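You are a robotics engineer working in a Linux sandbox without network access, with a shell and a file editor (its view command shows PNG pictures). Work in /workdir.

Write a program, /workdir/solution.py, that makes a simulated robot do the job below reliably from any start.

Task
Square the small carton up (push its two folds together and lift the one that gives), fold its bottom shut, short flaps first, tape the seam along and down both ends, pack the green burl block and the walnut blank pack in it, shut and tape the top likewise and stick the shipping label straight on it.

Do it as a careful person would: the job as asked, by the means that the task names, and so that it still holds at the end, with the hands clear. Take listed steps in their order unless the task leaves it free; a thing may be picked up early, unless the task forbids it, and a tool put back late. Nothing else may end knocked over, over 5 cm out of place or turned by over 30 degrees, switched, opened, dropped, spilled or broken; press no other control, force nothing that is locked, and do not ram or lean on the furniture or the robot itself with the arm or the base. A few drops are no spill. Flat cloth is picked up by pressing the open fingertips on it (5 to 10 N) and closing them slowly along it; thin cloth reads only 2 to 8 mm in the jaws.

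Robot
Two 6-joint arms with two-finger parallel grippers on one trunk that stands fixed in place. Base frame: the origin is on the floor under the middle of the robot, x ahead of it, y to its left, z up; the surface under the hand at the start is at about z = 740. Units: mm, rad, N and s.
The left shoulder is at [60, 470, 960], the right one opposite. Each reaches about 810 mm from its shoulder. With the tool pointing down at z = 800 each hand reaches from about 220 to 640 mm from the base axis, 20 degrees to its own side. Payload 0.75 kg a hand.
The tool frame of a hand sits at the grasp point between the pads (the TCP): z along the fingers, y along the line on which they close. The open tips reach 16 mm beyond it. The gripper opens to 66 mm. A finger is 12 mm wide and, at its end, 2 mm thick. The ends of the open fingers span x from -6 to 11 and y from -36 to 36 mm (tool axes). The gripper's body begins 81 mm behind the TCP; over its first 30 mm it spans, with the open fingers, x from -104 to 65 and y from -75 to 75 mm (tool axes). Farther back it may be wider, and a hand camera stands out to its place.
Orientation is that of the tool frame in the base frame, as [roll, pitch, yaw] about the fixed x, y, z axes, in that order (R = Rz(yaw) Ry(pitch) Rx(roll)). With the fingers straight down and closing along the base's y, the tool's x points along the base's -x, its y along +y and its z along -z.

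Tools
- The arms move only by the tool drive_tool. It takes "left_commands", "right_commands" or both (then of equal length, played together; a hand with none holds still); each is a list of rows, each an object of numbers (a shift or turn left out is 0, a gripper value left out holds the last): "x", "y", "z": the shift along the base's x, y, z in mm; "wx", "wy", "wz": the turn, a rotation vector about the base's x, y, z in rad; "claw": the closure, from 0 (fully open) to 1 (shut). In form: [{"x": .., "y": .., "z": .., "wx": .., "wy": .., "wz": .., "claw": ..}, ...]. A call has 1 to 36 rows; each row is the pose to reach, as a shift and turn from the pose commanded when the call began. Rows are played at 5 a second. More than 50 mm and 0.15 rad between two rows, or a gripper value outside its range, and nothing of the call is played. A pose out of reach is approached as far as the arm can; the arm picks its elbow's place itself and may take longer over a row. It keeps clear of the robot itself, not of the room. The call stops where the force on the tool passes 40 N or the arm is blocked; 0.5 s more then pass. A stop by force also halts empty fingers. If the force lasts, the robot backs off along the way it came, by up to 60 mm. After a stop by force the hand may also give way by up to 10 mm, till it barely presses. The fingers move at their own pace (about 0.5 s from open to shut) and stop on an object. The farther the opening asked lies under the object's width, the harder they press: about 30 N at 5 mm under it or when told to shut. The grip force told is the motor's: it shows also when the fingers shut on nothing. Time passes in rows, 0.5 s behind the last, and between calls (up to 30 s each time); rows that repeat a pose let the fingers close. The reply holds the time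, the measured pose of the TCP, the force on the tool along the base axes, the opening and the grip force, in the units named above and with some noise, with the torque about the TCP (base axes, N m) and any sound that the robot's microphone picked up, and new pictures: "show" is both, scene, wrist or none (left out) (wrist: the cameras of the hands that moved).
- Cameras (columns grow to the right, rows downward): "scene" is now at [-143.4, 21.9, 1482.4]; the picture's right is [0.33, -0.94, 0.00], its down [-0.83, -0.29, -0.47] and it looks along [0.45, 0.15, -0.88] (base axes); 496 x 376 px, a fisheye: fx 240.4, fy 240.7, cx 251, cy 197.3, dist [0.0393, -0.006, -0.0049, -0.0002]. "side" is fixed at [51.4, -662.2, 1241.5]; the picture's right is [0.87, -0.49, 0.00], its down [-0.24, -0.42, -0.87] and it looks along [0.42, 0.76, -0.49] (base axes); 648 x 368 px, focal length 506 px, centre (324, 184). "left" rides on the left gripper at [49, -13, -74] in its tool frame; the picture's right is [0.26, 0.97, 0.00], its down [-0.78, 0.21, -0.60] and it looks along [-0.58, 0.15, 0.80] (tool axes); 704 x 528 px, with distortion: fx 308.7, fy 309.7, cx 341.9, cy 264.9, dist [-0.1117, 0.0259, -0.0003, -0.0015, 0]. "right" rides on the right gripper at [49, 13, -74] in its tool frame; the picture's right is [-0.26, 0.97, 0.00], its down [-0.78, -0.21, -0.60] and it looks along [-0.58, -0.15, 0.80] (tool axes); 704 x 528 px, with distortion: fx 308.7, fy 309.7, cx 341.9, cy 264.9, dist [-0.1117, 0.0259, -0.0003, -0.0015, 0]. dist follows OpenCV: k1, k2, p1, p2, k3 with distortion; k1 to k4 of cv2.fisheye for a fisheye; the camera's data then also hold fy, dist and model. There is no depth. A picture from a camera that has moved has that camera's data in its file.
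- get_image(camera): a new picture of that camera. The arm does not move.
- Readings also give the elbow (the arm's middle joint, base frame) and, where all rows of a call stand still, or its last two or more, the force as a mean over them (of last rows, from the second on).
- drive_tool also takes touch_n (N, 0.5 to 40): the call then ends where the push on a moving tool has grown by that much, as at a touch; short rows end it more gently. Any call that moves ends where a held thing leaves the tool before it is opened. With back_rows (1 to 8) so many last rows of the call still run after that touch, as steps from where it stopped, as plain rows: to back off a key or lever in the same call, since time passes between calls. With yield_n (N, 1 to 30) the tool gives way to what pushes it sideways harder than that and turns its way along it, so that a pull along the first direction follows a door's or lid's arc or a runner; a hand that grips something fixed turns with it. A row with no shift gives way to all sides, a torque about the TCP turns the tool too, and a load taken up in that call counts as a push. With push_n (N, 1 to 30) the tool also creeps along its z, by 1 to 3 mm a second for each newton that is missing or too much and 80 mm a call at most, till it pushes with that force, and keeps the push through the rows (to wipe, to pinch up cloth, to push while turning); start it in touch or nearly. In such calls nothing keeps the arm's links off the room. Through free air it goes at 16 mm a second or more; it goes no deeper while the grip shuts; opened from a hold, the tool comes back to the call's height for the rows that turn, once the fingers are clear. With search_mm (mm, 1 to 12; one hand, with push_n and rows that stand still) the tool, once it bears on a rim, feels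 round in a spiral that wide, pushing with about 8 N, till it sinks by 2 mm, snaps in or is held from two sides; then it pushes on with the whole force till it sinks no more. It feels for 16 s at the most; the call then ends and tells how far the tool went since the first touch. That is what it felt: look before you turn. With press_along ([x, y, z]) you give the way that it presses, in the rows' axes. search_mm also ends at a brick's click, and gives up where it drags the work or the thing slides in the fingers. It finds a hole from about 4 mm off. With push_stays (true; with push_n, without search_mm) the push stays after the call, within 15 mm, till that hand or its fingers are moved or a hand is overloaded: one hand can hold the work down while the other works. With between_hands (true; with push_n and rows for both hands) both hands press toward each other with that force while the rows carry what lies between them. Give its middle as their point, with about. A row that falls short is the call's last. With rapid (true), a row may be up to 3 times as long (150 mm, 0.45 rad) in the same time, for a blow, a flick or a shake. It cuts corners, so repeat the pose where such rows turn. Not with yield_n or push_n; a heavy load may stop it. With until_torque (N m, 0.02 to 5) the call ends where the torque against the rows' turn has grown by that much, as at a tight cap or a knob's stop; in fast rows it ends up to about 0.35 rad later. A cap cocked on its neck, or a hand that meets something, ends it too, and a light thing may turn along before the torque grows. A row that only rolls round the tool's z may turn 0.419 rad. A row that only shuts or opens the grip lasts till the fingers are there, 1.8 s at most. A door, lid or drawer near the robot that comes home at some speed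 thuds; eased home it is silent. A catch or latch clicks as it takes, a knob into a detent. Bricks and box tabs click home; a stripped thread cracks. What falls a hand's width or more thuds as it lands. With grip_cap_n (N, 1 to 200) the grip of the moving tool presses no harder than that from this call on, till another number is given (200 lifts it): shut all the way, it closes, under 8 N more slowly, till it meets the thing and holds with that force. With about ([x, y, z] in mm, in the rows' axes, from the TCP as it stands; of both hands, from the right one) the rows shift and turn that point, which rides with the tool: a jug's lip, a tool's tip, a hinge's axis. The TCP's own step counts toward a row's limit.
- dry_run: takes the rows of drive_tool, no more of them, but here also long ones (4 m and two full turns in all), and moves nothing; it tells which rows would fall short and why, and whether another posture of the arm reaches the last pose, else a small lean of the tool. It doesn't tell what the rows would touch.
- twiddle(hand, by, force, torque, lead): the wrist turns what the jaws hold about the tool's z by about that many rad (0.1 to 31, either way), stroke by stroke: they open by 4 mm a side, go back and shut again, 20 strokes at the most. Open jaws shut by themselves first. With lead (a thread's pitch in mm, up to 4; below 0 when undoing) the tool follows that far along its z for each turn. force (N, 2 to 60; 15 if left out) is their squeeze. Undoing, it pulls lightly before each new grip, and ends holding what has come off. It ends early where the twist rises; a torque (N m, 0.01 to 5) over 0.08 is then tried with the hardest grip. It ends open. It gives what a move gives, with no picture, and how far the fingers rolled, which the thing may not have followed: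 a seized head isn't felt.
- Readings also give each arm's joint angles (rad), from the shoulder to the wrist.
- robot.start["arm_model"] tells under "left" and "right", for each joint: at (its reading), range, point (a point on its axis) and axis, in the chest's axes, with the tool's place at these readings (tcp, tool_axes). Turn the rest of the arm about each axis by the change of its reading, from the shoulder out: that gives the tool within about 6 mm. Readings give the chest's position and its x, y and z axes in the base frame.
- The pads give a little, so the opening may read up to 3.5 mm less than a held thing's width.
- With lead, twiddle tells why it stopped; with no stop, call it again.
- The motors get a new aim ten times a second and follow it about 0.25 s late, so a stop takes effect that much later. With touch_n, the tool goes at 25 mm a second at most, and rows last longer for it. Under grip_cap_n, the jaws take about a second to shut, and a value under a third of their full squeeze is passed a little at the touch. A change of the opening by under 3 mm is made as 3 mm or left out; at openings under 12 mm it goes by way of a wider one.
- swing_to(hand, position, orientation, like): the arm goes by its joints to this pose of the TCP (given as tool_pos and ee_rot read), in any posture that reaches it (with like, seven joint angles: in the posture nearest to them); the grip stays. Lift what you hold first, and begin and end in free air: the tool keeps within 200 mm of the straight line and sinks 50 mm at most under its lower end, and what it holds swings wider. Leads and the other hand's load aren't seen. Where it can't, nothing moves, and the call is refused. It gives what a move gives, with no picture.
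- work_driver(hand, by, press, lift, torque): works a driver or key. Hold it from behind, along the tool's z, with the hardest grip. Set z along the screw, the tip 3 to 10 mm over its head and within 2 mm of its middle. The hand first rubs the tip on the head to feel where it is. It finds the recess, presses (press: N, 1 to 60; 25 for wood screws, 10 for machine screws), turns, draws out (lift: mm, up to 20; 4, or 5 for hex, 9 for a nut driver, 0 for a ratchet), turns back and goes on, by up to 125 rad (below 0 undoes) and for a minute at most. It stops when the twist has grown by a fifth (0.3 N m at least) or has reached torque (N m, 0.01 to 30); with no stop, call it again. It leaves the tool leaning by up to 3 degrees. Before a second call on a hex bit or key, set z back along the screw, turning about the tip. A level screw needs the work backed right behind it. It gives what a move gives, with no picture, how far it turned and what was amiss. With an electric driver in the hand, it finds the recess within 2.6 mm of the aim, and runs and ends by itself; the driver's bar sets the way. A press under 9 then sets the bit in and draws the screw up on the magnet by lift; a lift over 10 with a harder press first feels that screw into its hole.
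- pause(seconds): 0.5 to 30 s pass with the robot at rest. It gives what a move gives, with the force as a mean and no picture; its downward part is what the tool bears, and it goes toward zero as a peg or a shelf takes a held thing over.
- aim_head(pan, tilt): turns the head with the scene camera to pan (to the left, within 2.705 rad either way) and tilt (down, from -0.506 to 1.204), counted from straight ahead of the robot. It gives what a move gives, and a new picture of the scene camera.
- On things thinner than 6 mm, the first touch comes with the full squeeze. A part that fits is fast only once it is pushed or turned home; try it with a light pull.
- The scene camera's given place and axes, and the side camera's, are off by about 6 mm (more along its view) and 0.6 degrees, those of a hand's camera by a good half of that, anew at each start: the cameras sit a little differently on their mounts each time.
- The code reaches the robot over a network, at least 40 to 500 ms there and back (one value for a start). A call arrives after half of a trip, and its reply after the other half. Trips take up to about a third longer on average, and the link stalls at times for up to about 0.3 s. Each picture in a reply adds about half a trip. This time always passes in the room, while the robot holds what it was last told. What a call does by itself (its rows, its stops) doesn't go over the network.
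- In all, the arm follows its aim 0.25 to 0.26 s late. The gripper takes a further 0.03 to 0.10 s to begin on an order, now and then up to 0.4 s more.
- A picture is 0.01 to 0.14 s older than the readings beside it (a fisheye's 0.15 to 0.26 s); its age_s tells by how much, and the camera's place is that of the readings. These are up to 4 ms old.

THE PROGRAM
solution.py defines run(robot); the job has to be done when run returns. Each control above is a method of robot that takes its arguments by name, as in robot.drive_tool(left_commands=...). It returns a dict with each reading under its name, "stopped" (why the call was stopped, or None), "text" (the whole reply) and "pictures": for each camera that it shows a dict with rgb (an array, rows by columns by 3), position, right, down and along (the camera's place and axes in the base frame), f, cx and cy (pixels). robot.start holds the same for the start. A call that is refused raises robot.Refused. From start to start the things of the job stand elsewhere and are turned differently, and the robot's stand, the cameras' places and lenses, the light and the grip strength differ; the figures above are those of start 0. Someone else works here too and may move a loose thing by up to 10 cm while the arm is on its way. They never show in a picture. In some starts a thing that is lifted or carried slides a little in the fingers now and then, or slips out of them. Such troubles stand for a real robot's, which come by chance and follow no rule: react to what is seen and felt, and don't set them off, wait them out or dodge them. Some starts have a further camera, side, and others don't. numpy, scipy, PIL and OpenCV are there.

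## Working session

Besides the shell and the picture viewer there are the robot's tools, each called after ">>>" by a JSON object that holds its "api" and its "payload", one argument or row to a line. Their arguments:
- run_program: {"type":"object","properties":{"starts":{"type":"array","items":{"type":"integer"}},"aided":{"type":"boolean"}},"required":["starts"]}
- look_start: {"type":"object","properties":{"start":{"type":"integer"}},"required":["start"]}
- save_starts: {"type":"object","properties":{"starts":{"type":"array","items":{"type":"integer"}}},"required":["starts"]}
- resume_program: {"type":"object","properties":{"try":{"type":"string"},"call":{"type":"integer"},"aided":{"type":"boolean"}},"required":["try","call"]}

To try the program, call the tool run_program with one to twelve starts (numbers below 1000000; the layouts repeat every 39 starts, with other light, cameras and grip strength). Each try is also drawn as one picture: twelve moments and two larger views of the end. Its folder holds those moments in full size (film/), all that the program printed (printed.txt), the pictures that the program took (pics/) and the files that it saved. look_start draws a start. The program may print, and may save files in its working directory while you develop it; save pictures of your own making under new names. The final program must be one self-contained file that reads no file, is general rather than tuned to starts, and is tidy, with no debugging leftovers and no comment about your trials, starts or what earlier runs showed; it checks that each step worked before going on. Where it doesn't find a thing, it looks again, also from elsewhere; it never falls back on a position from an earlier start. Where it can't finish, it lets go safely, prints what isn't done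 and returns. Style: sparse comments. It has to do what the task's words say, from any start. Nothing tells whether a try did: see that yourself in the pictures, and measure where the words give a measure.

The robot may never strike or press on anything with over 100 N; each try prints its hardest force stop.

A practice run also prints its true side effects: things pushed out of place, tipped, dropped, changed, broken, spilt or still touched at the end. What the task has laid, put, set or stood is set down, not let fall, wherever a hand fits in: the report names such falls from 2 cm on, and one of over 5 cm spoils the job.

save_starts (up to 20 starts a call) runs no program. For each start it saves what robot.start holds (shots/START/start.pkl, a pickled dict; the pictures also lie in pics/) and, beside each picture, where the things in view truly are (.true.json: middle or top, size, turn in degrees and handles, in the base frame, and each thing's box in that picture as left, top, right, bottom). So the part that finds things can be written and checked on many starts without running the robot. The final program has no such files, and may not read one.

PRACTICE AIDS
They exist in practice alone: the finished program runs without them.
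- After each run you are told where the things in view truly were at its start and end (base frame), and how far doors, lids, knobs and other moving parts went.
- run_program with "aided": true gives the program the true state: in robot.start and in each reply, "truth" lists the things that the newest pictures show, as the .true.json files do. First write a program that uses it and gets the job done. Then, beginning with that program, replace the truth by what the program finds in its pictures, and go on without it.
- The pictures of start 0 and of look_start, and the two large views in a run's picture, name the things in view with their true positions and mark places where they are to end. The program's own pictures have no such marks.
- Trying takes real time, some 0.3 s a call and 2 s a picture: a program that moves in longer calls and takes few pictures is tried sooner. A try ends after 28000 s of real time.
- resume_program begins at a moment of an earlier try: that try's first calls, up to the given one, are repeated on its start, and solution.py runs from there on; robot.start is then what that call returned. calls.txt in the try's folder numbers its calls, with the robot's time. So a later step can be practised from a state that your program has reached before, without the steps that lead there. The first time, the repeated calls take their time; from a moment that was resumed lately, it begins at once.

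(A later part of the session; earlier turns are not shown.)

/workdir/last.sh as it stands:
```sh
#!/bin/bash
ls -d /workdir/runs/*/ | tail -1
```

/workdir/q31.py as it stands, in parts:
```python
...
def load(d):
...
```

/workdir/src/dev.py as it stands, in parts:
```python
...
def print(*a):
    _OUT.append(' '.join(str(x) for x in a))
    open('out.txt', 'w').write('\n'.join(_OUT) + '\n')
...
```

```bash
cd /workdir && cat src/d1_fit.py src/d2_eyes.py
```

```text
STEP = 0.5
CORNERS = np.array([(a, b, c) for a in (-1, 1) for b in (-1, 1) for c in (-1, 1)], float)


def pieces(a, b, n):
    p = np.linspace(a, b, n + 1)
    return np.stack([p[:-1], p[1:]], 1)


def outline(points, counts):
    """Short pieces along a closed polygon; a side with a count of 0 is left out."""
    return np.vstack([pieces(a, b, n) for a, b, n in zip(points, np.roll(points, -1, 0), counts) if n])


def rectangle(T, hx, hy, counts, z=0.0):
    return outline(apply(T, [(-hx, -hy, z), (hx, -hy, z), (hx, hy, z), (-hx, hy, z)]), counts)


def circle(T, centre, r, n):
    a = np.linspace(0, 2 * math.pi, n, endpoint=False)
    return outline(apply(T, np.column_stack([np.cos(a), np.sin(a), 0 * a]) * r * (1 + 3.3 / n ** 2) + centre), [1] * n)


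def screened(eye, points, solids):
    """Which points lie behind one of the boxes, each a pose and half sizes."""
    out = np.zeros(len(points), bool)
    for T, half in solids:
        o, p = apply(inv(T), eye), apply(inv(T), points)
        d = p - o + 1e-9
        a, b = (-half - o) / d, (half - o) / d
        enter, leave = np.minimum(a, b).max(1), np.maximum(a, b).min(1)
        out |= (enter < leave) & (enter < 1 - 4 / np.linalg.norm(d, axis=1))
    return out


class View(Camera):
    """A picture in which models are fitted by their edges."""

    def __init__(self, picture, mount=np.eye(4)):
        super().__init__(picture)
        self.T = self.T @ mount
        self.image = self.rgb.astype(np.float32) / 160
        self.hidden = np.zeros(self.rgb.shape[:2], np.float32)

    def sample(self, image, px, border=0):
        flat = px.reshape(len(px), -1, 2).astype(np.float32)
        out = cv2.remap(image, flat, None, cv2.INTER_LINEAR, borderMode=cv2.BORDER_CONSTANT, borderValue=(border,) * 3)
        return out.reshape(px.shape[:-1] + image.shape[2:])

    def shows(self, points, test):
        """The share of these points, as far as they are in sight, whose colour passes the test."""
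        px = self.project(np.reshape(points, (1, -1, 3)))
        seen = self.sample(self.hidden, px, 1) < 0.5
        return np.sum(seen * (test(self.sample(self.image, px)) > 0.3)) / max(seen.sum(), seen.size / 3)

    def responses(self, ends, reach, gate):
        """For each piece, how much of an edge the picture shows at offsets across it (0 to 1), and where it is hidden."""
        along = ends[:, 1] - ends[:, 0]
        normal = along[:, ::-1] * (1, -1) / (np.linalg.norm(along, axis=1, keepdims=True) + 1e-9)
        offsets = np.arange(-reach - 2, reach + 2 + STEP, STEP)
        px = ends[:, :1, None] + np.linspace(0.06, 0.94, 8)[:, None, None] * along[:, None, None] + offsets[:, None] * normal[:, None, None]
        colour = self.sample(self.image, px).mean(1)
        a, b = colour[:, 2:-6], colour[:, 6:-2]
        rise = np.linalg.norm(b - a, axis=2) + 1e-3
        d = np.log((b + 0.05) / (a + 0.05))
        contrast = np.sqrt(d.mean(2) ** 2 + 9 * d.var(2)) * gate(colour[:, :-8], colour[:, 8:]) / 0.045
        contrast = ndimage.maximum_filter1d(contrast, 3, axis=1) ** 2
        hidden = ndimage.maximum_filter1d(self.sample(self.hidden, px, 1).max(1), 5, axis=1)[:, 4:-4] > 0.3
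        return (rise / ndimage.maximum_filter1d(rise, 9, axis=1)) ** 2 * contrast / (contrast + 1), hidden, normal

    def fit(self, model, guess, spread, gate):
        """The parameters near guess at which the model's edges lie on the picture's, and the share of them found.

        model gives pieces of edges (in space, or seen by a camera of its own), their weights and boxes that may hide them."""
        guess, spread = np.array(guess, float), np.array(spread, float)
        x, rng = guess, np.random.default_rng(0)
        for width, starts in ((1, 8), (0.8, 6), (0.5, 3), (0.25, 2), (0.1, 1)):
            edges, weights, solids = model(x)
            weights = np.broadcast_to(weights, len(edges))
            use = (weights > 0) & ~screened(self.T[:3, 3], edges.mean(1), solids)
            ends = self.project(edges[use])
            slopes = np.stack([self.project(model(x + d)[0][use].mean(1)) - self.project(edges[use].mean(1)) for d in np.diag(spread / 20)], -1) * 20
            reach = int(np.clip(np.percentile(np.linalg.norm(slopes, axis=(1, 2)), 90) * 2.2 * width + 3, 4, 75))
            response, hidden, normal = self.responses(ends, reach, gate)
            slopes = np.einsum("ni,nij->nj", normal, slopes)
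            weight = weights[use] * np.clip(np.linalg.norm(ends[:, 1] - ends[:, 0], axis=1) / 6, 0, 1)
            table = np.where(hidden, 0.3, response) * weight[:, None]
            step = search(table, slopes / STEP, (x - guess) / spread, width, rng, starts)
            x = x + step * spread
        at = np.arange(len(table)), np.clip(np.rint(slopes @ step / STEP + reach / STEP).astype(int), 0, table.shape[1] - 1)
        shown = weight * ~hidden[at]
        return x, float(ndimage.maximum_filter1d(response, 3, axis=1)[at] @ shown / (shown.sum() + 2))

    def sightings(self, model, T, reach=3):
        """Rows of: a point on an edge of the model, the pixel at which it shows, the edge's normal there and a weight."""
        edges, _, solids = model[0](T)
        edges = edges[~screened(self.T[:3, 3], edges.mean(1), solids)]
        ends, middles = self.project(edges), edges.mean(1)
        response, hidden, normal = self.responses(ends, reach, model[1])
        weight = response.max(1) * ~hidden.any(1) * np.clip(np.linalg.norm(ends[:, 1] - ends[:, 0], axis=1) / 10, 0, 1)
        pixels = self.project(middles) + normal * (response.argmax(1) * STEP - reach)[:, None]
        return np.column_stack([middles, pixels, normal, weight])[weight > 0.3]

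    def misses(self, T, sightings):
        """By how many pixels a camera at T would see these edges elsewhere."""
        return ((self.pixels(apply(inv(T), sightings[:, :3])) - sightings[:, 3:5]) * sightings[:, 5:7]).sum(1) * sightings[:, 7]

    def locate(self, model, T, spread, pivot=np.zeros(3)):
        """The nudge that brings the camera to where it sees the model at T as the picture shows it."""
        return self.fit(lambda x: model[0](self.T @ inv(nudged(self.T, x, pivot)) @ T), np.zeros(6), spread, model[1])


def nudged(T, x, pivot=np.zeros(3)):
    """T shifted along and turned (in degrees) about its own axes through this point."""
    return T @ pose(pivot + x[:3], from_rotvec(np.radians(x[3:6]))) @ pose(-pivot)


def search(table, slopes, offset, width, rng, starts):
    """The step that moves all rows of the table onto their highest values, found by narrowing down random tries."""
    n, size = table.shape
    rows = np.arange(n) * size

    def scores(tries, blur):
        smooth = ndimage.gaussian_filter1d(ndimage.maximum_filter1d(table, 1 + 2 * int(blur / 2), axis=1), max(blur / 2, 0.6), axis=1).ravel()
        d = np.clip(tries @ slopes.T + size // 2, 0, size - 1.001)
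        i = d.astype(int)
        return (smooth[rows + i] * (1 + i - d) + smooth[rows + i + 1] * (d - i)).sum(1) - 0.25 * ((tries + offset) ** 2).sum(1)

    def narrow(mean, root):
        for _ in range(12):
            tries = mean + rng.standard_normal((500, len(mean))) @ root.T
            best = tries[np.argsort(scores(tries, np.median(np.linalg.norm(slopes @ root, axis=1)) * 0.25))[-40:]]
            mean, root = best.mean(0), np.linalg.cholesky(np.cov(best.T).reshape(root.shape) + 0.12 * root @ root.T)
        return mean

    ends = np.array([narrow(rng.standard_normal(len(offset)) * width * (k > 0), np.eye(len(offset)) * width * (0.7 if k else 1.2)) for k in range(starts)])
    return ends[scores(ends, 2).argmax()]


def tint(colour):
    """Red and blue against green, whatever the brightness."""
    c = np.log(colour + 0.05)
    return np.stack([c[..., 0] - c[..., 1], c[..., 2] - c[..., 1]], -1)


def like(colour, wanted, width):
    return np.exp(-0.5 * ((tint(colour) - wanted) ** 2).sum(-1) / width ** 2)


PLATFORM = np.array([(-242, -605, 833), (178, -605, 833), (178, 605, 833), (-242, 605, 833)], float)
WOOD, GREY, RED, ORANGE = vec(0, 0), vec(-0.18, 0.31), vec(0.83, 0.13), vec(0.26, -0.57)
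BLOCKS = {"green burl block": (vec(120, 45, 34), vec(-0.75, -0.03), 0.2), "walnut blank pack": (vec(130, 44, 22), vec(0.23, -0.11), 0.07)}
LABEL, LABEL_Z = vec(114, 76), 815.0
ROLL, ROLLER, ROLLER_R = vec(39, 8, 29), vec(141.5, -50.5, 29), 12.0
CELL = 4.0
ARM_SPREAD = vec(*np.radians([1, 1, 1, 3, 3, 3]), 8, 8, 5)


def grid(us, vs):
    return np.array([(u, v) for u in us for v in vs], float)


def ring(centre, r):
    a = np.linspace(0, 2 * math.pi, 10, endpoint=False)
    return np.column_stack([np.cos(a), np.sin(a)]) * r + centre


def on(T, points, z=0.0):
    return apply(T, np.column_stack([points, np.full(len(points), z)]))


def orange(colour):
    return like(colour, ORANGE, 0.2)


def white(colour):
    return like(colour, GREY, 0.15) * np.clip((colour.mean(-1) - 1.05) / 0.25, 0, 1)


def match(view, z, area, turns, marks, pad=70):
    """The place and turn at which a pattern shows best in a level plane, and how well (0 to 1).

    A mark holds a map over the picture, the points where it is high and those where it is low."""
    xs, ys = (np.arange(a - pad * CELL, b + pad * CELL, CELL) for a, b in area)
    px = view.project(np.stack([*np.meshgrid(xs, ys, indexing="ij"), np.full((len(xs), len(ys)), z)], -1))
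    maps = [view.sample(m.astype(np.float32), px) for m, _, _ in marks]
    best = (-1.0,)
    for yaw in turns:
        def mean(m, points):
            cells = np.rint(np.reshape(points, (-1, 2)) @ rz(math.radians(yaw))[:2, :2].T / CELL).astype(int) + pad
            return sum(m[i:i + len(xs) - 2 * pad, j:j + len(ys) - 2 * pad] for i, j in cells) / max(len(cells), 1)

        score = np.prod([np.clip(mean(m, high) - mean(m, low), 0, 1) + 0.1 for m, (_, high, low) in zip(maps, marks)], 0)
        i, j = np.unravel_index(score.argmax(), score.shape)
        best = max(best, (score[i, j] ** (1 / len(marks)) - 0.1, xs[i + pad], ys[j + pad], yaw))
    return best[1:], best[0]


def find_table_edge(view):
    xs, ys = np.arange(200, 400, 2.0), np.arange(-600, 200, 10.0)
    colour = np.median(view.sample(view.image, view.project(np.stack([*np.meshgrid(xs, ys, indexing="ij"), np.full((len(xs), len(ys)), TABLE)], -1))), 1)
    return xs[np.argmax((like(colour, WOOD, 0.1) > 0.5) & (colour.mean(1) > 0.78))]


def block_model(name):
    """A model is a pair: what gives its edges at a pose, and what tells whether two colours may meet at one."""
    size, shade, width = BLOCKS[name]
    hx, hy, h = size / (2, 2, 1)

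    def edges(T):
        posts = [pieces(*apply(T, [(s * hx, t * hy, 0), (s * hx, t * hy, h)]), 1) for s, t in grid((-1, 1), (-1, 1))]
        return np.vstack([rectangle(T, hx, hy, (5, 2, 5, 2), z) for z in (0, h)] + posts), 1, [(T @ pose(h / 2 * Z), size / 2 - 1)]

    def gate(a, b):
        return np.max([like(a, shade, width * 1.5), like(b, shade, width * 1.5), np.abs(like(a, WOOD, 0.1) - like(b, WOOD, 0.1))], 0) * 0.5

    return edges, gate


def label_model():
    return lambda T: (rectangle(T, *LABEL / 2, (6, 4, 6, 4)), 1, []), lambda a, b: np.clip(white(b) - white(a), 0, 1) * 0.3


def gun_model():
    def edges(T):
        roll, hub = [circle(T, ROLL + z * Z, 54, 12) for z in (-24, 24)], circle(T, ROLL + 25 * Z, 38, 10)
        handle = [rectangle(T @ pose((-87, -17, 29)), 66, 11, (4, 0, 4, 1), z) for z in (-12, 12)]
        solids = [(T @ pose(ROLL, rot(Z, t)), vec(49, 19, 23)) for t in (0, 45, 90, 135)] + [(T @ pose((-87, -17, 29)), vec(65, 10, 11))]
        return np.vstack([*roll, hub, *handle]), 1, solids

    return edges, lambda a, b: np.max([like(c, shade, 0.2) for c in (a, b) for shade in (RED, ORANGE)], 0) * 0.3


def card_colour(a, b):
    return np.maximum(like(a, WOOD, 0.12), like(b, WOOD, 0.12))


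def seam_model():
    def edges(T):
        return np.vstack([rectangle(T @ pose((0, s * FLAP / 2, CARD)), LONG / 2 - 3, FLAP / 2 - 0.5, (12, 6, 12, 6)) for s in (1, -1)]), 1, []

    return edges, lambda a, b: like(b, WOOD, 0.12) * np.clip(b.mean(-1) * 3 - 1.6, 0, 1)


def flat_model():
    hx, left, right = DEEP / 2 + FLAP, LONG / 2, -LONG / 2 - SHORT
    half = np.array([(DEEP / 2, right, 12), (DEEP / 2, right + 3, 12), (hx, right + 3, 12), (hx, left - SHORT, 12),
                     (hx, left - SHORT, CARD), (hx, left - 3, CARD), (hx, left - 3, 7), (DEEP / 2, left - 3, 7), (DEEP / 2, left, 7)])
    counts = [0, 3, 8, 0, 5, 0, 3, 0]
    edges = outline(np.vstack([half, half[::-1] * (-1, 1, 1)]), counts + [4] + counts[::-1] + [4])
    return lambda T: (apply(T, edges), 1, []), lambda a, b: like(b, WOOD, 0.1) * (b.mean(-1) > a.mean(-1)) * 1.5


def finger_model(side):
    """The outline of the open fingers as the hand's own camera sees it."""
    lines = [(((x, 33 * s, -40), (-2, 33 * s, 12)), ((10.2, 38 * s, 10), (16, 52 * s, -20))) for s, x in ((SIGN[side], -5.7), (-SIGN[side], -13.1))]
    edges = np.vstack([pieces(*line, 6) for pair in lines for line in pair])
    return lambda T: (apply(T, edges), 1, []), lambda a, b: (np.minimum(a, b).mean(-1) < 0.45) * (np.maximum(a, b).mean(-1) > 0.4) * 0.3


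def fit_level(view, model, guess, z, least, spread=(5, 5, 5)):
    x, found = view.fit(lambda x: model[0](placed(*x[:2], z, x[2])), guess, spread, model[1])
    return placed(*x[:2], z, x[2]) if found > least else None


def find_block(view, name, floor, area=((200, 640), (-350, 520))):
    size, shade, width = BLOCKS[name]
    own, light = like(view.image, shade, width) * (view.image.mean(2) > 0.3), white(view.image)
    ends = grid(size[0] / 2 - vec(32, 20, 8), (-12, 0, 12))
    guess, score = match(view, floor + size[2], area, range(-90, 90, 10),
                         [(own, ends, []), (own, -ends, []), (light, grid((-10, 0, 10), (-12, 0, 12)), grid((-10, 10), (-34, 34)))], 20)
    return fit_level(view, block_model(name), guess, floor, 0.25) if score > 0.35 else None


def block_seen_at(view, name, A):
    size, shade, width = BLOCKS[name]
    end = grid(size[0] / 2 - vec(22, 14, 6), (-15, 0, 15))
    shares = [view.shows(on(A, s * end, size[2]), lambda colour: like(colour, shade, 1.6 * width) * (like(colour, WOOD, 0.08) < 0.5)) for s in (1, -1)]
    note('   block shows', I(np.array(shares) * 100))
    return min(shares) > 0.6


def find_label(view):
    light = white(view.image)
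    dark = like(view.image, GREY, 0.12) * (view.image.mean(2) < 0.9)
    hx, hy = LABEL / 2
    side = grid((-20, 0, 20, 40), (hy + 9,))
    guess, score = match(view, LABEL_Z, ((380, 760), (-200, 450)), range(-70, 71, 5),
                         [(light, grid((-50, -25, 0, 25, 50), (-32, 0, 32)), []), (dark, side, []), (dark, side * (1, -1), []), (dark, grid((hx + 12,), (-25, 0, 25)), [])], 24)
    return fit_level(view, label_model(), guess, LABEL_Z, 0.4) if score > 0.35 else None


def find_gun(view):
    red, along = like(view.image, RED, 0.25), np.arange(-140, -30, 15)
    guess, score = match(view, TABLE + 48, ((200, 780), (-980, 60)), range(-180, 180, 8),
                         [(red, ring(ROLL[:2], 26), []), (orange(view.image), ring(ROLL[:2], 47), []), (red, grid(along, (-17,)), grid(along, (-45, 11)))], 42)
    return fit_level(view, gun_model(), guess, TABLE, 0.3) if score > 0.35 else None


def gun_seen_at(view, A):
    shares = view.shows(on(A, ring(ROLL[:2], 47), 53), orange), view.shows(on(A, ring(ROLL[:2], 24), 54), lambda colour: like(colour, RED, 0.3))
    note('   gun shows', I(np.array(shares) * 100))
    return min(shares) > 0.6


def tape_shares(view, box):
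    """How much of the far end, of the seam and of the near end is seen to be taped."""
    ends = [[(s * (LONG / 2 + CARD), y, z) for y in (-8, 0, 8) for z in (-12, -20, -28, -36)] for s in (1, -1)]
    seam = [(x, y, CARD) for x in range(-100, 101, 10) for y in (-7, 7)]
    return [view.shows(apply(box.rim, points), orange) for points in (ends[0], seam, ends[1])]


def find_flat(view):
    """The frame of the flat carton: under the middle of the wall that lies on the table, y toward the left fold."""
    woody = like(view.image, WOOD, 0.15) > 0.5
    light = np.where(woody, np.clip(np.log(view.image.mean(2) + 0.01) + 2 * tint(view.image)[..., 0], -0.2, 0.3), 0) * 6
    hx, left, right = DEEP / 2 + FLAP, LONG / 2, -LONG / 2 - SHORT
    xs, ys, band = np.linspace(-hx + 12, hx - 12, 10), np.linspace(right + 12, left - 12, 14), vec(7, 14, 30)
    marks = [(light, grid(part, y - s * band), grid(part, y + s * band)) for y, s in ((left, 1), (right, -1)) for part in np.split(xs, 2)]
    marks += [(light, grid(s * (hx - band), ys), grid(s * (hx + band), ys)) for s in (1, -1)]
    guess, score = match(view, TABLE + 7, ((280, 600), (-400, 120)), np.arange(-60, 61, 2.5), marks, 82)
    return fit_level(view, flat_model(), guess, TABLE, 0.4, (5, 5, 2)) if score > 0.2 else None


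def find_carton(view, box, spread=(16, 16, 6), walls=8, flaps=8):
    """The carton near its expected state, and how well its edges were found."""
    spread = np.concatenate([spread, [walls, 1], np.broadcast_to(flaps, 4)])
    x, found = view.fit(lambda x: Carton(box.stance, x).edges(), box.state, spread, card_colour)
    return Carton(box.stance, x), found


def fit_free(view, model, A, pivot):
    """Where a thing at A seems to be for a hand, whose fingers and camera are not quite where they are read."""
    x, found = view.fit(lambda x: model[0](nudged(A, x, vec(*pivot))), np.zeros(6), (10, 10, 7, 3, 3, 4), model[1])
    note('   close', x, '%.2f' % found)
    return nudged(A, x, vec(*pivot)) if found > 0.4 else None


def drum(T, centre, r, eye, n):
    """The outline of a 48 mm wide drum on the gun as it is seen from eye."""
    d = apply(inv(T), eye) - centre
    a = math.atan2(d[1], d[0]) + np.linspace(-1, 1, n + 1) * math.acos(r / np.linalg.norm(d[:2]))
    arc = centre + r * np.column_stack([np.cos(a), np.sin(a), 0 * a])
    return outline(apply(T, np.vstack([arc - 24 * Z, arc[::-1] + 24 * Z])), ([1] * n + [4]) * 2)


def sight_gun(view, T, box):
    """The pose of the held gun, which is expected at T."""
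    eye, solid = view.T[:3, 3], [(box.frame, vec(LONG, SHORT, DEEP + 2 * CARD) / 2)]

    def model(x):
        W = nudged(T, x, ROLLER)
        edges = np.vstack([drum(W, ROLL, 54, eye, 8), drum(W, ROLLER, ROLLER_R, eye, 3), *(pieces(*apply(W, [(78, -32, z), (130, -58, z)]), 3) for z in (5, 53))])
        return edges, np.ones(len(edges)), solid + [(W @ pose(ROLL), vec(38, 38, 22)), (W @ pose((104, -42, 29), rot(Z, -27)), vec(36, 1, 22))]

    def cover(x):
        W = nudged(T, x, ROLLER)
        inner, outer = (view.sample(tape, view.project(apply(W, [[(u, -50, z) for u in range(20, 150, 12) for z in zs]]))).mean() for zs in ((10, 29, 48), (-4, 62)))
        return inner - outer

    tape = orange(view.image).astype(np.float32)
    start = max((vec(u, 0, z, 0, turn, 0) for u in range(-30, 31, 10) for z in range(-60, 61, 6) for turn in range(-20, 21, 5)), key=cover)
    x, found = view.fit(model, start * (0.5, 1, 1, 1, 1, 1), (12, 4, 5, 1.5, 4, 1.5), lambda a, b: np.abs(like(a, ORANGE, 0.25) - like(b, ORANGE, 0.25)) * 0.5)
    return nudged(T, x * (1, 0, 1, 0, 1, 0), ROLLER) if found > 0.4 else None


def table_shade(view):
    spots = on(np.eye(4), grid(range(310, 540, 8), range(-700, 200, 8)), TABLE)
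    colours = view.sample(view.image, view.project(spots[None]))[0]
    return np.median(colours[colours.mean(1) > 0.6 * np.percentile(colours.mean(1), 90)], 0)


class Eyes:
    def __init__(self, rig):
        self.rig, self.mount = rig, np.eye(4)
        views = {arm: View(rig.picture(arm.side)) for arm in (rig.left, rig.right)}
        self.shades = {arm.side: table_shade(view) for arm, view in views.items()}
        self.told_mounts = {arm.side: inv(arm.raw) @ view.T for arm, view in views.items()}
        self.hand_mounts = dict(self.told_mounts)

    def view(self, picture):
        """The picture with its colours measured against the table's and the arms blanked out."""
        view = View(picture, self.mount)
        view.image /= table_shade(view)
        arms = np.zeros(view.hidden.shape, np.uint8)
        for arm in (self.rig.left, self.rig.right):
            _, elbow, wrist = forward(arm.side, arm.q, True)
            p, r = arm.balls(arm.q)
            links = np.vstack([np.linspace(shoulder(arm.side), elbow, 9), np.linspace(elbow, wrist, 9)])
            for c, size in zip(np.vstack([p, links]), np.append(r + 22, [55] * 18)):
                cv2.circle(arms, tuple(map(int, view.project(c))), int(size * view.K[0, 0] / np.linalg.norm(c - view.T[:3, 3])) + 1, 1, -1)
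        grey = (tint(view.image)[..., 1] > 0.15) & (view.image.mean(2) < 1.1) | (view.image.mean(2) < 0.25)
        view.hidden = ((arms > 0) & grey | (ndimage.maximum_filter(view.rgb.max(2), 3) < 12)).astype(np.float32)
        return view

    def hand_view(self, arm):
        """A hand's picture at half size, with its colours measured against the table's and the fingers blanked out."""
        picture = self.rig.picture(arm.side)
        half = {k: picture[k] / 2 - 0.25 * (k[0] == "c") for k in ("f", "fy", "cx", "cy")}
        view = View({**picture, **half, "rgb": cv2.resize(picture["rgb"], None, fx=0.5, fy=0.5, interpolation=cv2.INTER_AREA)})
        view.q = arm.joints_at(view.T @ inv(self.told_mounts[arm.side]))
        view.T = forward(arm.side, view.q) @ self.hand_mounts[arm.side]
        view.image /= self.shades[arm.side]
        dark = (view.image.mean(2) < 0.45) & (like(view.image, GREY / 2, 0.2) > 0.3)
        view.hidden = ndimage.maximum_filter(ndimage.minimum_filter(dark, 7), 7).astype(np.float32)
        return view

    def held_gun(self, T, box):
        """While the left hand holds the flaps down, its camera looks along the seam at the gun."""
        view = self.hand_view(self.rig.left)
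        B = fit_free(view, seam_model(), box.rim, -56 * X)
        if B is not None:
            view.T = box.rim @ inv(B) @ view.T
            return sight_gun(view, T, box)

    def calibrate_head(self, picture):
        """Find how the head camera sits on its mount from the outline of the robot's own platform."""
        view, edges = self.view(picture), outline(PLATFORM, (10, 30, 10, 30))
        shade = np.median(view.sample(view.image, view.project(pieces((100, -300, 833), (100, 300, 833), 30))).reshape(-1, 3), 0)

        def gate(a, b):
            level = np.exp(-(np.log(b.mean(-1) / shade.mean() + 1e-3) / 0.5) ** 4)
            return level * like(b, tint(shade), 0.07) * np.clip((tint(b) - tint(a))[..., 1] / 0.06, 0, 1)

        x, found = view.locate((lambda T: (apply(T, edges), 1, []), gate), np.eye(4), (4, 4, 7, 0.5, 0.5, 0.5))
        self.mount = nudged(self.mount, x)
        return found > 0.6

    def calibrate_arm(self, side, views, marks):
        """Find the errors of an arm and its camera from its views of things at known places, the first of them the flat carton."""
        def tool(view, x):
            return forward(side, view.q, error=x[:9] * ARM_SPREAD) @ pose(R=from_rotvec(x[9:] * 0.006))

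        nudges = []
        for view in views:
            hidden, view.hidden = view.hidden, 0 * view.hidden
            nudges.append(view.locate(finger_model(side), forward(side, view.q), (2, 2, 3.5, 0.3, 0.3, 0.3))[0])
            view.hidden = hidden
        mount, x = nudged(self.hand_mounts[side], np.median(nudges, 0)), np.zeros(12)
        wrist, seen = apply(inv(mount), -HAND * Z), {}
        for view in views:
            nudge, found = view.locate(*marks[0], (7, 7, 7, 3, 3, 3), wrist)
            view.T = nudged(view.T, nudge, wrist)
            if found > 0.5:
                seen[view] = view.sightings(*marks[0], 2)
        for loss in ("soft_l1", "cauchy", "cauchy"):
            x = least_squares(lambda x: np.concatenate([v.misses(tool(v, x) @ mount, s) for v, s in seen.items()] + [x]), x, loss=loss, f_scale=0.7).x
            for view in views:
                view.T = tool(view, x) @ mount
                seen[view] = np.vstack([view.sightings(*mark) for mark in marks])
        agreeing = [np.sum(np.abs(v.misses(v.T, s)) < 0.7) for v, s in seen.items()]
        note('  calibrated', side, np.degrees(x[:6] * ARM_SPREAD[:6]), x[6:9] * ARM_SPREAD[6:], np.median(nudges, 0)[:3], I(agreeing), I([len(s) for s in seen.values()]))
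        if sum(n > 15 for n in agreeing) < 3:
            raise Failed(f"the {side} hand's camera doesn't find the carton")
        errors[side], self.hand_mounts[side] = x[:9] * ARM_SPREAD, pose(R=from_rotvec(x[9:] * 0.006)) @ mount
```

```bash
cd /workdir && cat src/dev.py; cat lt.py; cat s.sh; cat mk.sh; ls runs | tail -12; sed -n 246,258p src/e_moves.py
```

```text
import sys, pickle, json, traceback, time as _time
np.set_printoptions(precision=1, suppress=True, linewidth=200)
LOG, _OUT = [], []
def print(*a):
    _OUT.append(' '.join(str(x) for x in a))
    open('out.txt', 'w').write('\n'.join(_OUT) + '\n')
note = print
def I(a): return str(np.round(a).astype(int).tolist()).replace(',', '')
class Spy:
    def __init__(self, robot):
        self.r, self.start, self.Refused, self.n, self.k = robot, robot.start, robot.Refused, 0, 0
        self.truth = {t['name']: t for t in robot.start.get('truth', [])}
        self.fresh = self.last = robot.start
        self.seen = {}
    def __getattr__(self, name):
        f = getattr(self.r, name)
        def g(**a):
            r = f(**a)
            self.n += 1; self.k += 1
            self.fresh = r
            if 'left_tool_pos' in r: self.last = r
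            if 'truth' in r: self.seen = {t['name']: t for t in r.get('truth', [])}
            for t in r.get('truth', []): self.truth[t['name']] = t
            LOG.append(dict(n=self.n, k=self.k, name=name, args=a, reply={k: v for k, v in r.items() if k != 'pictures'},
                            pics={c: {k: v for k, v in p.items() if k != 'rgb'} for c, p in r.get('pictures', {}).items()}))
            if r.get('stopped') and 'as much as was asked' not in r['stopped']: print('  [%d] STOPPED %s' % (self.n, r['stopped'][:70]))
            for k in r:
                if ('heard' in k or 'reach' in k) and 'rip' not in str(r[k]): print('  [%d] %s: %s' % (self.n, k, str(r[k])[:90]))
            return r
        return g
NAMES = ['front', 'left', 'back', 'right']
def true_frame(rig):
    seen, mem = rig.robot.seen, rig.robot.truth
    get = lambda n, d=0: mem['small carton ' + n]['now'] if 'small carton ' + n in mem else d
    ang = next((seen['small carton %s wall' % n]['now'] if n != 'back' else 180 - seen['small carton back wall']['now'] for n in NAMES[1:] if 'small carton %s wall' % n in seen), get('left wall', 90))
    up, lo = [get(n + ' top flap') for n in NAMES], [get(n + ' bottom flap') for n in NAMES]
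    names = ['small carton'] + ['small carton %s wall' % n for n in NAMES[1:]] + ['small carton %s %s flap' % (n, e) for e in ('top', 'bottom') for n in NAMES]
    pairs = [(P[0][:3, 3], seen[n]['centre']) for n, P in zip(names, panels(ang, up, lo)) if n in seen]
    if len(pairs) < 3: return None
    A, B = (np.array(a, float) for a in zip(*pairs))
    Rm = Rotation.align_vectors(B - B.mean(0), A - A.mean(0))[0].as_matrix()
    return pose(B.mean(0) - Rm @ A.mean(0), Rm), ang, up, lo
def true_carton(rig):
    t = true_frame(rig)
    if t is None: return None
    F, ang, up, lo = t
    if F[2, 1] > 0.99:
        C = F @ pose((75 * math.cos(math.radians(ang)), 0, 0), LYING.T)
        return Carton('lying', (*C[:2, 3], heading(C), ang, 0, *up))
    if F[2, 2] < -0.99:
        C = F @ pose(R=rot(Y, 180)); b = Carton('on flaps', (*F[:2, 3], heading(C), 180 - ang, F[2, 3] - 866.5, lo[0], lo[3], lo[2], lo[1]))
    elif F[2, 2] > 0.99: b = Carton('on bottom', (*F[:2, 3], heading(F), ang, F[2, 3] - 794.1, *up))
    else: return None
    if not -135 < b.yaw < 45: b = Carton(b.stance, (*b.state[:2], (b.yaw + 360) % 360 - 180, *b.state[3:5], *np.roll(b.flaps, 2)))
    return b
def tbox(rig):
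    b = true_carton(rig)
    if b is not None: return '%s %s' % (b.stance[-5:], I(b.state))
    t = true_frame(rig)
    return '?' if t is None else 'TILTED %s z%s ang%.0f' % (I(t[0][:3, 3]), I(t[0][:3, 2] * 100), t[1])
def head(rig): return '[%d t%.0f]' % (rig.robot.n, rig.last['time_s'])
def state(rig, tag='', more=''):
    print(head(rig), tag, *('| %s e%s F%s g%.0f' % (a.side[0].upper(), I(a.read[:3, 3] - a.goal[:3, 3]), I(a.force), a.opening) for a in (rig.left, rig.right)), more)
def snap(rig, tag=''):
    state(rig, tag, tbox(rig))
def csnap(rig, box, found):
    print(head(rig), 'see', box.stance[-5:], I(box.state), '%.2f' % found, 'true', tbox(rig))
def tthing(rig, n):
    t = rig.robot.seen.get(n)
    return '-' if t is None else '%s y%d t%d' % (I(t['centre']), t['yaw'], t['tilt'])
def bsnap(rig, blocks):
    print(head(rig), *('%s %s y%d true %s;' % (n[:5], I(A[:3, 3]), heading(A), tthing(rig, n)) for n, A in blocks.items()))
def hsnap(rig, tag):
    if SNAPS:
        print(head(rig), tag, 'L', I(rig.left.read[:3, 3]), 'g%.0f' % rig.left.opening, *(tthing(rig, n) for n in BLOCKS))
def lsnap(rig, tag):
    if SNAPS:
        state(rig, tag, tthing(rig, 'shipping label'))
def gsnap(rig, tag):
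    R = rig.right
    if not SNAPS: return
    b, t = true_carton(rig), rig.robot.seen.get('red tape gun')
    s = '%s %s: %s' % (head(rig), tag, tbox(rig))
    if t is None and SNAPS > 1:
        rig.picture('right'); t = rig.robot.seen.get('red tape gun')
    if b is not None and t is not None:
        c, h = np.array(t['centre'], float), np.array(t['handles'][0], float)
        Rm = Rotation.align_vectors([unit(h - c), R.read[:3, 1]], [unit(vec(-94, -17, 0)), GUN_GRIP[:3, 1]], weights=[10, 1])[0].as_matrix()
        G = pose(c - Rm @ vec(0, 0, 29), Rm); W, rel = inv(b.rim) @ G, inv(G) @ R.read
        s += ' | roller %s lean %.0f roll %.0f | grip %s phi %.0f pry %.0f' % (I(apply(W, ROLLER) - CARD * Z), math.degrees(math.atan2(-W[0, 0], -W[2, 0])), math.degrees(math.asin(W[1, 0])), I(rel[:3, 3]), math.degrees(math.atan2(rel[0, 2], -rel[2, 2])), math.degrees(math.asin(rel[0, 1])))
    Bt = (b.rim if b is not None else np.eye(4))[:3, :3].T
    print(s, 'g%.0f e%s F%s M%s' % (R.opening, I(Bt @ (R.read[:3, 3] - R.goal[:3, 3])), I(Bt @ R.force), I(Bt @ R.moment / 10)))
SIDE = []
def run(robot):
    spy = Spy(robot)
    SIDE.extend(robot.start.get('pictures', {}))
    job = Job(spy); rig = job.rig
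    first = 0
    if RESUME:
        d = pickle.load(open(RESUME, 'rb')); first = d['step']
        job.__dict__.update(d['job']); job.eyes.__dict__.update(d['eyes']); errors.update(d['errors']); rig.obstacles = d['obstacles']; spy.k = spy.n = d['k'] + 2; spy.truth = {**d['truth'], **spy.truth}; SIDE.extend(d['side'])
        if 'box' in d: job.box = job.tumbled = Carton(*d['box'])
        for a in (rig.left, rig.right): a.__dict__.update(d[a.side])
    try:
        for k, (name, step) in list(enumerate(job.steps()))[first:]:
            d = dict(step=k, job={n: v for n, v in job.__dict__.items() if n not in ('rig', 'eyes', 'box', 'tumbled')}, eyes={n: v for n, v in job.eyes.__dict__.items() if n != 'rig'}, errors=errors, obstacles=rig.obstacles, k=spy.k, truth=spy.truth, side=SIDE,
                     **{a.side: {n: v for n, v in a.__dict__.items() if n != 'rig'} for a in (rig.left, rig.right)})
            if job.box: d['box'] = job.box.stance, job.box.state
            pickle.dump(d, open('state_%d.pkl' % k, 'wb'))
            print('== %d %s: call %d t=%.0f' % (k, name, spy.k, rig.last['time_s']))
            if k > LAST: break
            job.attempt(step)
        print('== END t=%.0f' % rig.last['time_s'], tbox(rig))
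    except Exception:
        e = sys.exc_info(); print('EXC', repr(e[1]), [(f.name, f.lineno) for f in traceback.extract_tb(e[2])][-5:])
    finally:
        pickle.dump(LOG, open('log.pkl', 'wb'))
import pickle,sys,subprocess,numpy as np
d=subprocess.getoutput('./last.sh') if len(sys.argv)<4 else subprocess.getoutput('ls -d runs/%s*'%sys.argv[3])
names=sys.argv[4:] or ['small carton','small carton left wall']
f=lambda a:str(np.round(a).astype(int).tolist()).replace(',','')
for e in pickle.load(open(d+'/log.pkl','rb')):
    r=e['reply']
    if int(sys.argv[1])<=e['n']<=int(sys.argv[2]) and e['name']!='get_image':
        T={t['name']:t for t in r.get('truth',[])}
        s=' '.join('%s %s'%(f(T[n]['centre']),T[n].get('now') if T[n].get('now') is not None else 'y%s t%s'%(T[n].get('yaw'),T[n].get('tilt'))) for n in names if n in T)
        print(e['n'],e['name'][:3],'L',f(r['left_tool_pos']),f(r['left_contact_force']),'R',f(r['right_tool_pos']),f(r['right_contact_force']),'g%d'%r['right_finger_gap'],s,(r.get('stopped') or '')[11:30])
#!/bin/bash
# s.sh RUN: one short report per try
cd /workdir; for d in runs/$1*; do echo "## ${d#runs/} $(grep calibrated $d/out.txt | sed 's/.*\] \(\[[0-9 ]*\]\) \[[0-9 ]*\]$/\1/' | tr '\n' ' ') cracks $(grep -c '\] arc' $d/out.txt)"
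grep -E '^==|FAILED|retry|not seen|EXC|STOPPED|reach|thud|rips|  tape|  label' $d/out.txt | grep -v 'left the tool' | sed -E 's/^== ([0-9]+) .*call ([0-9]+) t=.*/|\1@\2/; s/stopped in row [0-9]+ //; s/^ +//' | cut -c1-${2:-110} | uniq | tr '\n' ' ' | cut -c1-1100; echo; done
#!/bin/bash
# mk.sh final | mk.sh SNAPS LAST [RUN STEP] [extra.py via $EX]
cd /workdir; S="src/a_core.py src/b_robot.py src/c_carton.py src/d1_fit.py src/d2_eyes.py src/e_moves.py src/f_job.py"
if [ "$1" = final ]; then cat $S | grep -Ev '^\s*(note|state|[a-z]?snap)\(' > solution.py
else R=None; [ -n "$3" ] && R="'$(ls -d /workdir/runs/$3*)/state_$4.pkl'"
 (cat $S src/dev.py $EX; echo "SNAPS, LAST, RESUME = $1, $2, $R") > solution.py; fi
python3 -m py_compile solution.py
081_start3
081_start9
082_start3
083_start1
083_start12
083_start14
083_start20
083_start22
083_start27
083_start29
083_start32
083_start9
    R = rig.right
    rig.go(R, opening=50, hold=3)
    rig.go(R, R.goal @ pose(-65 * Z))


def flap_paths(B, left, steps, width, pad=1, slants=(0, 15, -15, 28, -28), shift=0):
    """Both hands' ways for pushing two opposite flaps with the outer (1) or the inner (-1) finger's pad.

    A step holds the flap's angle, the radius of the touch, a distance off the flap and the tool's tilt."""
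    paths = {}
    for side, out in (("left", left), ("right", -left)):
        way, choices = B[:3, :3] @ out, []
        camera = np.cross(Z, way)
```

```bash
cd /workdir && for r in 12 14 32 29 1; do echo "## $r"; sed -n '/^== 6/,/^== 7/p' runs/083_start$r/out.txt | cut -c1-220 | head -16; done
```

```text
## 12
== 6 turn it over: call 242 t=498
[247 t511] squeezed | L e[7 5 -5] F[6 20 0] g50 | R e[2 -1 -1] F[-9 -19 0] g50 
  [248] STOPPED stopped in row 12 (right hand): the force on the tool passed its limit
  FAILED: stopped in row 12 (right hand): the force on the tool passed its limit at 44 N (the readings are from after the stop); the commanded pose is now the measured one
[256 t527] see flaps [350 -169 -23 90 1 87 90 84 90] 0.62 true flaps [349 -172 -22 92 -2 90 91 90 92]
[260 t549] squeezed | L e[9 6 -6] F[6 18 0] g50 | R e[3 -1 0] F[-9 -16 0] g49 
[261 t557] turned | L e[7 1 4] F[1 13 5] g50 | R e[2 -2 -4] F[-1 -15 -2] g49 TILTED [428 -184 890] z[27 -2 -96] ang88
  [262] STOPPED stopped in row 10 (left hand): the force on the tool passed its limit 
  FAILED: stopped in row 10 (left hand): the force on the tool passed its limit at 40 N (the readings are from after the stop); the commanded pose is now the measured one
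[270 t576] see ottom [469 -185 -3 91 0 -2 -7 2 -2] 0.67 true flaps [467 -191 -3 92 -1 90 90 90 90]
== 7 pack the blocks: call 270 t=576
## 14
== 6 turn it over: call 267 t=621
[272 t635] squeezed | L e[7 5 -5] F[6 18 0] g50 | R e[1 -1 0] F[-10 -18 2] g50 
  [273] STOPPED stopped in row 12 (right hand): the force on the tool passed its limit
  FAILED: stopped in row 12 (right hand): the force on the tool passed its limit at 41 N (the readings are from after the stop); the commanded pose is now the measured one
[281 t653] see flaps [341 -158 -17 92 1 86 89 84 89] 0.65 true flaps [341 -158 -17 92 -2 90 90 90 90]
[285 t666] squeezed | L e[10 6 -5] F[5 20 1] g50 | R e[4 -3 -1] F[-6 -20 1] g50 
  [286] STOPPED stopped in row 7 (right hand): the force on the tool passed its limit 
  FAILED: stopped in row 7 (right hand): the force on the tool passed its limit at 40 N (the readings are from after the stop); the commanded pose is now the measured one
[294 t685] see ottom [342 -177 -14 92 0 -3 11 3 -13] 0.59 true flaps [324 -177 -14 92 -2 90 90 90 90]
== 7 pack the blocks: call 294 t=685
## 32
== 6 turn it over: call 199 t=443
[204 t457] squeezed | L e[7 5 -5] F[6 19 1] g50 | R e[1 -1 -3] F[-10 -16 -1] g50 
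  [205] STOPPED stopped in row 12 (right hand): the force on the tool passed its limit
  FAILED: stopped in row 12 (right hand): the force on the tool passed its limit at 41 N (the readings are from after the stop); the commanded pose is now the measured one
[213 t474] see ottom [345 -163 -22 92 0 3 0 -4 -2] 0.60 true flaps [347 -160 -22 91 -1 90 92 90 91]
== 7 pack the blocks: call 213 t=474
## 29
== 6 turn it over: call 209 t=445
     slack -6.0+2.6 F [-3 6 16] -6.0+5.7 F [-1 -1 12]
     slack -3.4+0.1 F [-4 9 19] -0.3+0.2 F [-4 -3 17]
[216 t457] see flaps [356 -123 -25 87 1 89 90 89 90] 0.63 true flaps [357 -124 -25 88 -1 90 90 90 90]
[220 t480] squeezed | L e[6 5 -5] F[8 18 0] g50 | R e[1 0 -2] F[-9 -16 2] g50 
[221 t488] turned | L e[12 6 -11] F[4 11 -1] g51 | R e[-2 4 -3] F[-2 -13 -2] g50 TILTED [433 -182 914] z[62 -17 -77] ang92
[224 t494] see ottom [367 -31 -12 81 0 3 -5 -9 -1] 0.61 true TILTED [422 -190 854] z[99 -13 0] ang92
== 7 pack the blocks: call 224 t=494
## 1
== 6 turn it over: call 350 t=764
[355 t777] squeezed | L e[10 6 -6] F[9 16 -1] g50 | R e[4 1 3] F[-10 -18 3] g50 
[356 t785] turned | L e[6 4 -18] F[4 10 -4] g50 | R e[0 1 1] F[-1 -13 -1] g50 ottom [374 -179 0 88 115 3 0 -1 0]
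[359 t791] see ottom [374 -177 1 89 0 0 -4 1 -1] 0.81 true ottom [376 -179 1 88 -1 3 0 -1 0]
== 7 pack the blocks: call 359 t=791
```

```bash
cd /workdir && python3 lt.py 243 264 083_start12 'small carton' | cut -c1-200; python3 - <<'E'
import pickle
for e in pickle.load(open('runs/083_start12/log.pkl','rb')):
    if e['n']==248:
        print(e['reply']['text'][:1500]); print(len(e['args']['left_commands']))
E
ls runs/083_start12 runs/083_start12/film | head -40
```

```text
243 dri L [394 46 974] [-3 2 -1] R [242 -219 1031] [0 0 1] g49 [316 -189 866] y-26.0 t90 
244 dri L [399 -10 936] [-3 2 0] R [301 -228 951] [1 -1 2] g49 [316 -189 866] y-26.0 t90 
245 dri L [395 -16 862] [-2 1 1] R [306 -220 878] [-1 -1 2] g49 [316 -189 866] y-26.0 t90 
246 dri L [392 -31 851] [-2 7 2] R [316 -205 866] [-2 -5 0] g49 [317 -187 866] y-26.0 t90 
247 dri L [394 -31 852] [6 20 0] R [314 -204 864] [-9 -19 0] g49 [318 -187 866] y-26.0 t90 
248 dri L [345 -68 921] [-1 3 0] R [316 -197 972] [2 -2 2] g49 [319 -241 866] y-22.0 t90 row 12 (right hand)
249 dri L [344 -68 920] [-2 2 0] R [316 -197 973] [0 0 0] g49 [318 -241 866] y-22.0 t90 
250 dri L [344 -68 920] [-1 1 -1] R [290 -248 1052] [0 1 -2] g49 [318 -241 866] y-22.0 t90 
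251 dri L [344 -68 918] [2 -2 0] R [290 -248 1052] [0 0 -2] g49 [318 -241 866] y-22.0 t90 
252 dri L [362 -17 1002] [2 -2 -1] R [290 -248 1052] [1 0 -2] g49 [318 -241 866] y-22.0 t90 
253 dri L [268 422 1092] [1 0 1] R [263 -424 1091] [1 0 -1] g49 [318 -241 866] y-22.0 t90 
254 swi L [264 423 1088] [1 0 1] R [262 -426 1091] [0 0 -2] g49 [318 -241 866] y-22.0 t90 
255 swi L [264 422 1088] [1 -1 1] R [267 -424 1091] [-2 -1 -2] g49 [318 -241 866] y-22.0 t90 
257 dri L [393 -58 934] [-2 3 1] R [303 -281 950] [1 0 0] g49 [318 -241 866] y-22.0 t90 
258 dri L [389 -68 862] [-3 3 1] R [311 -273 876] [-1 -1 2] g49 [318 -241 866] y-22.0 t90 
259 dri L [388 -80 850] [-2 6 1] R [319 -256 867] [-4 -4 1] g49 [318 -237 866] y-23.0 t90 
260 dri L [390 -79 850] [6 18 0] R [318 -255 866] [-9 -16 0] g49 [319 -237 867] y-23.0 t90 
261 dri L [375 -92 932] [1 13 5] R [376 -276 930] [-1 -15 -2] g49 [421 -260 891] y-3.0 t90 
262 dri L [394 -99 929] [1 0 2] R [390 -282 866] [1 0 -3] g49 [462 -268 866] y-3.0 t90 row 10 (left hand):
263 dri L [394 -99 929] [0 0 2] R [391 -282 865] [-1 -1 0] g49 [462 -268 866] y-3.0 t90 
264 dri L [394 -99 929] [1 1 2] R [385 -335 958] [-1 -1 -1] g49 [462 -268 866] y-3.0 t90 
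time_s: 513.8
left_tool_pos: [345.0, -68.5, 921.1]
left_ee_rot: [-1.798, -0.86, 2.958]
left_contact_force: [-0.6, 2.9, 0.4]
left_moment: [-0.05, 0.04, 0.02]
left_finger_gap: 49.6
left_grasp_force: 0.1
left_joint angles: [0.785, 0.801, 0.0, 1.395, 1.705, 1.14, 0.248]
left_elbow: [242.0, 288.1, 1126.0]
right_tool_pos: [315.7, -196.9, 972.2]
right_ee_rot: [1.566, -0.913, 2.759]
right_contact_force: [1.5, -2.1, 1.6]
right_moment: [-0.26, 0.09, 0.14]
right_finger_gap: 49.3
right_grasp_force: 0.0
right_joint angles: [0.454, 0.113, 0.0, 2.66, 2.377, 1.302, -0.407]
right_elbow: [144.1, -429.1, 1250.9]
left joints allow a turn about the tool's z of: [3.316, -2.793]
right joints allow a turn about the tool's z of: [3.316, -2.618]
chest position: [-0.1, -0.0, 960.1]
chest axes: [[1.0, 0.0, 0.0], [0.0, 1.0, 0.0], [0.0, 0.0, 1.0]]
head pan, tilt: [-0.099, 0.799]
stops so far: 1, the hardest at 44 N
stopped in row 12 (right hand): the force on the tool passed its limit at 44 N (the readings are from after the stop); the commanded pose is now the measured one
35
runs/083_start12:
calls.txt
film
film.png
log.pkl
out.txt
pics
printed.txt
solution.py
state_0.pkl
state_1.pkl
state_2.pkl
state_3.pkl
state_4.pkl
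state_5.pkl
state_6.pkl
state_7.pkl

runs/083_start12/film:
00_0s.png
01_41s.png
02_97s.png
03_122s.png
04_182s.png
05_261s.png
06_332s.png
07_371s.png
08_485s.png
09_557s.png
10_599s.png
11_629s.png
```

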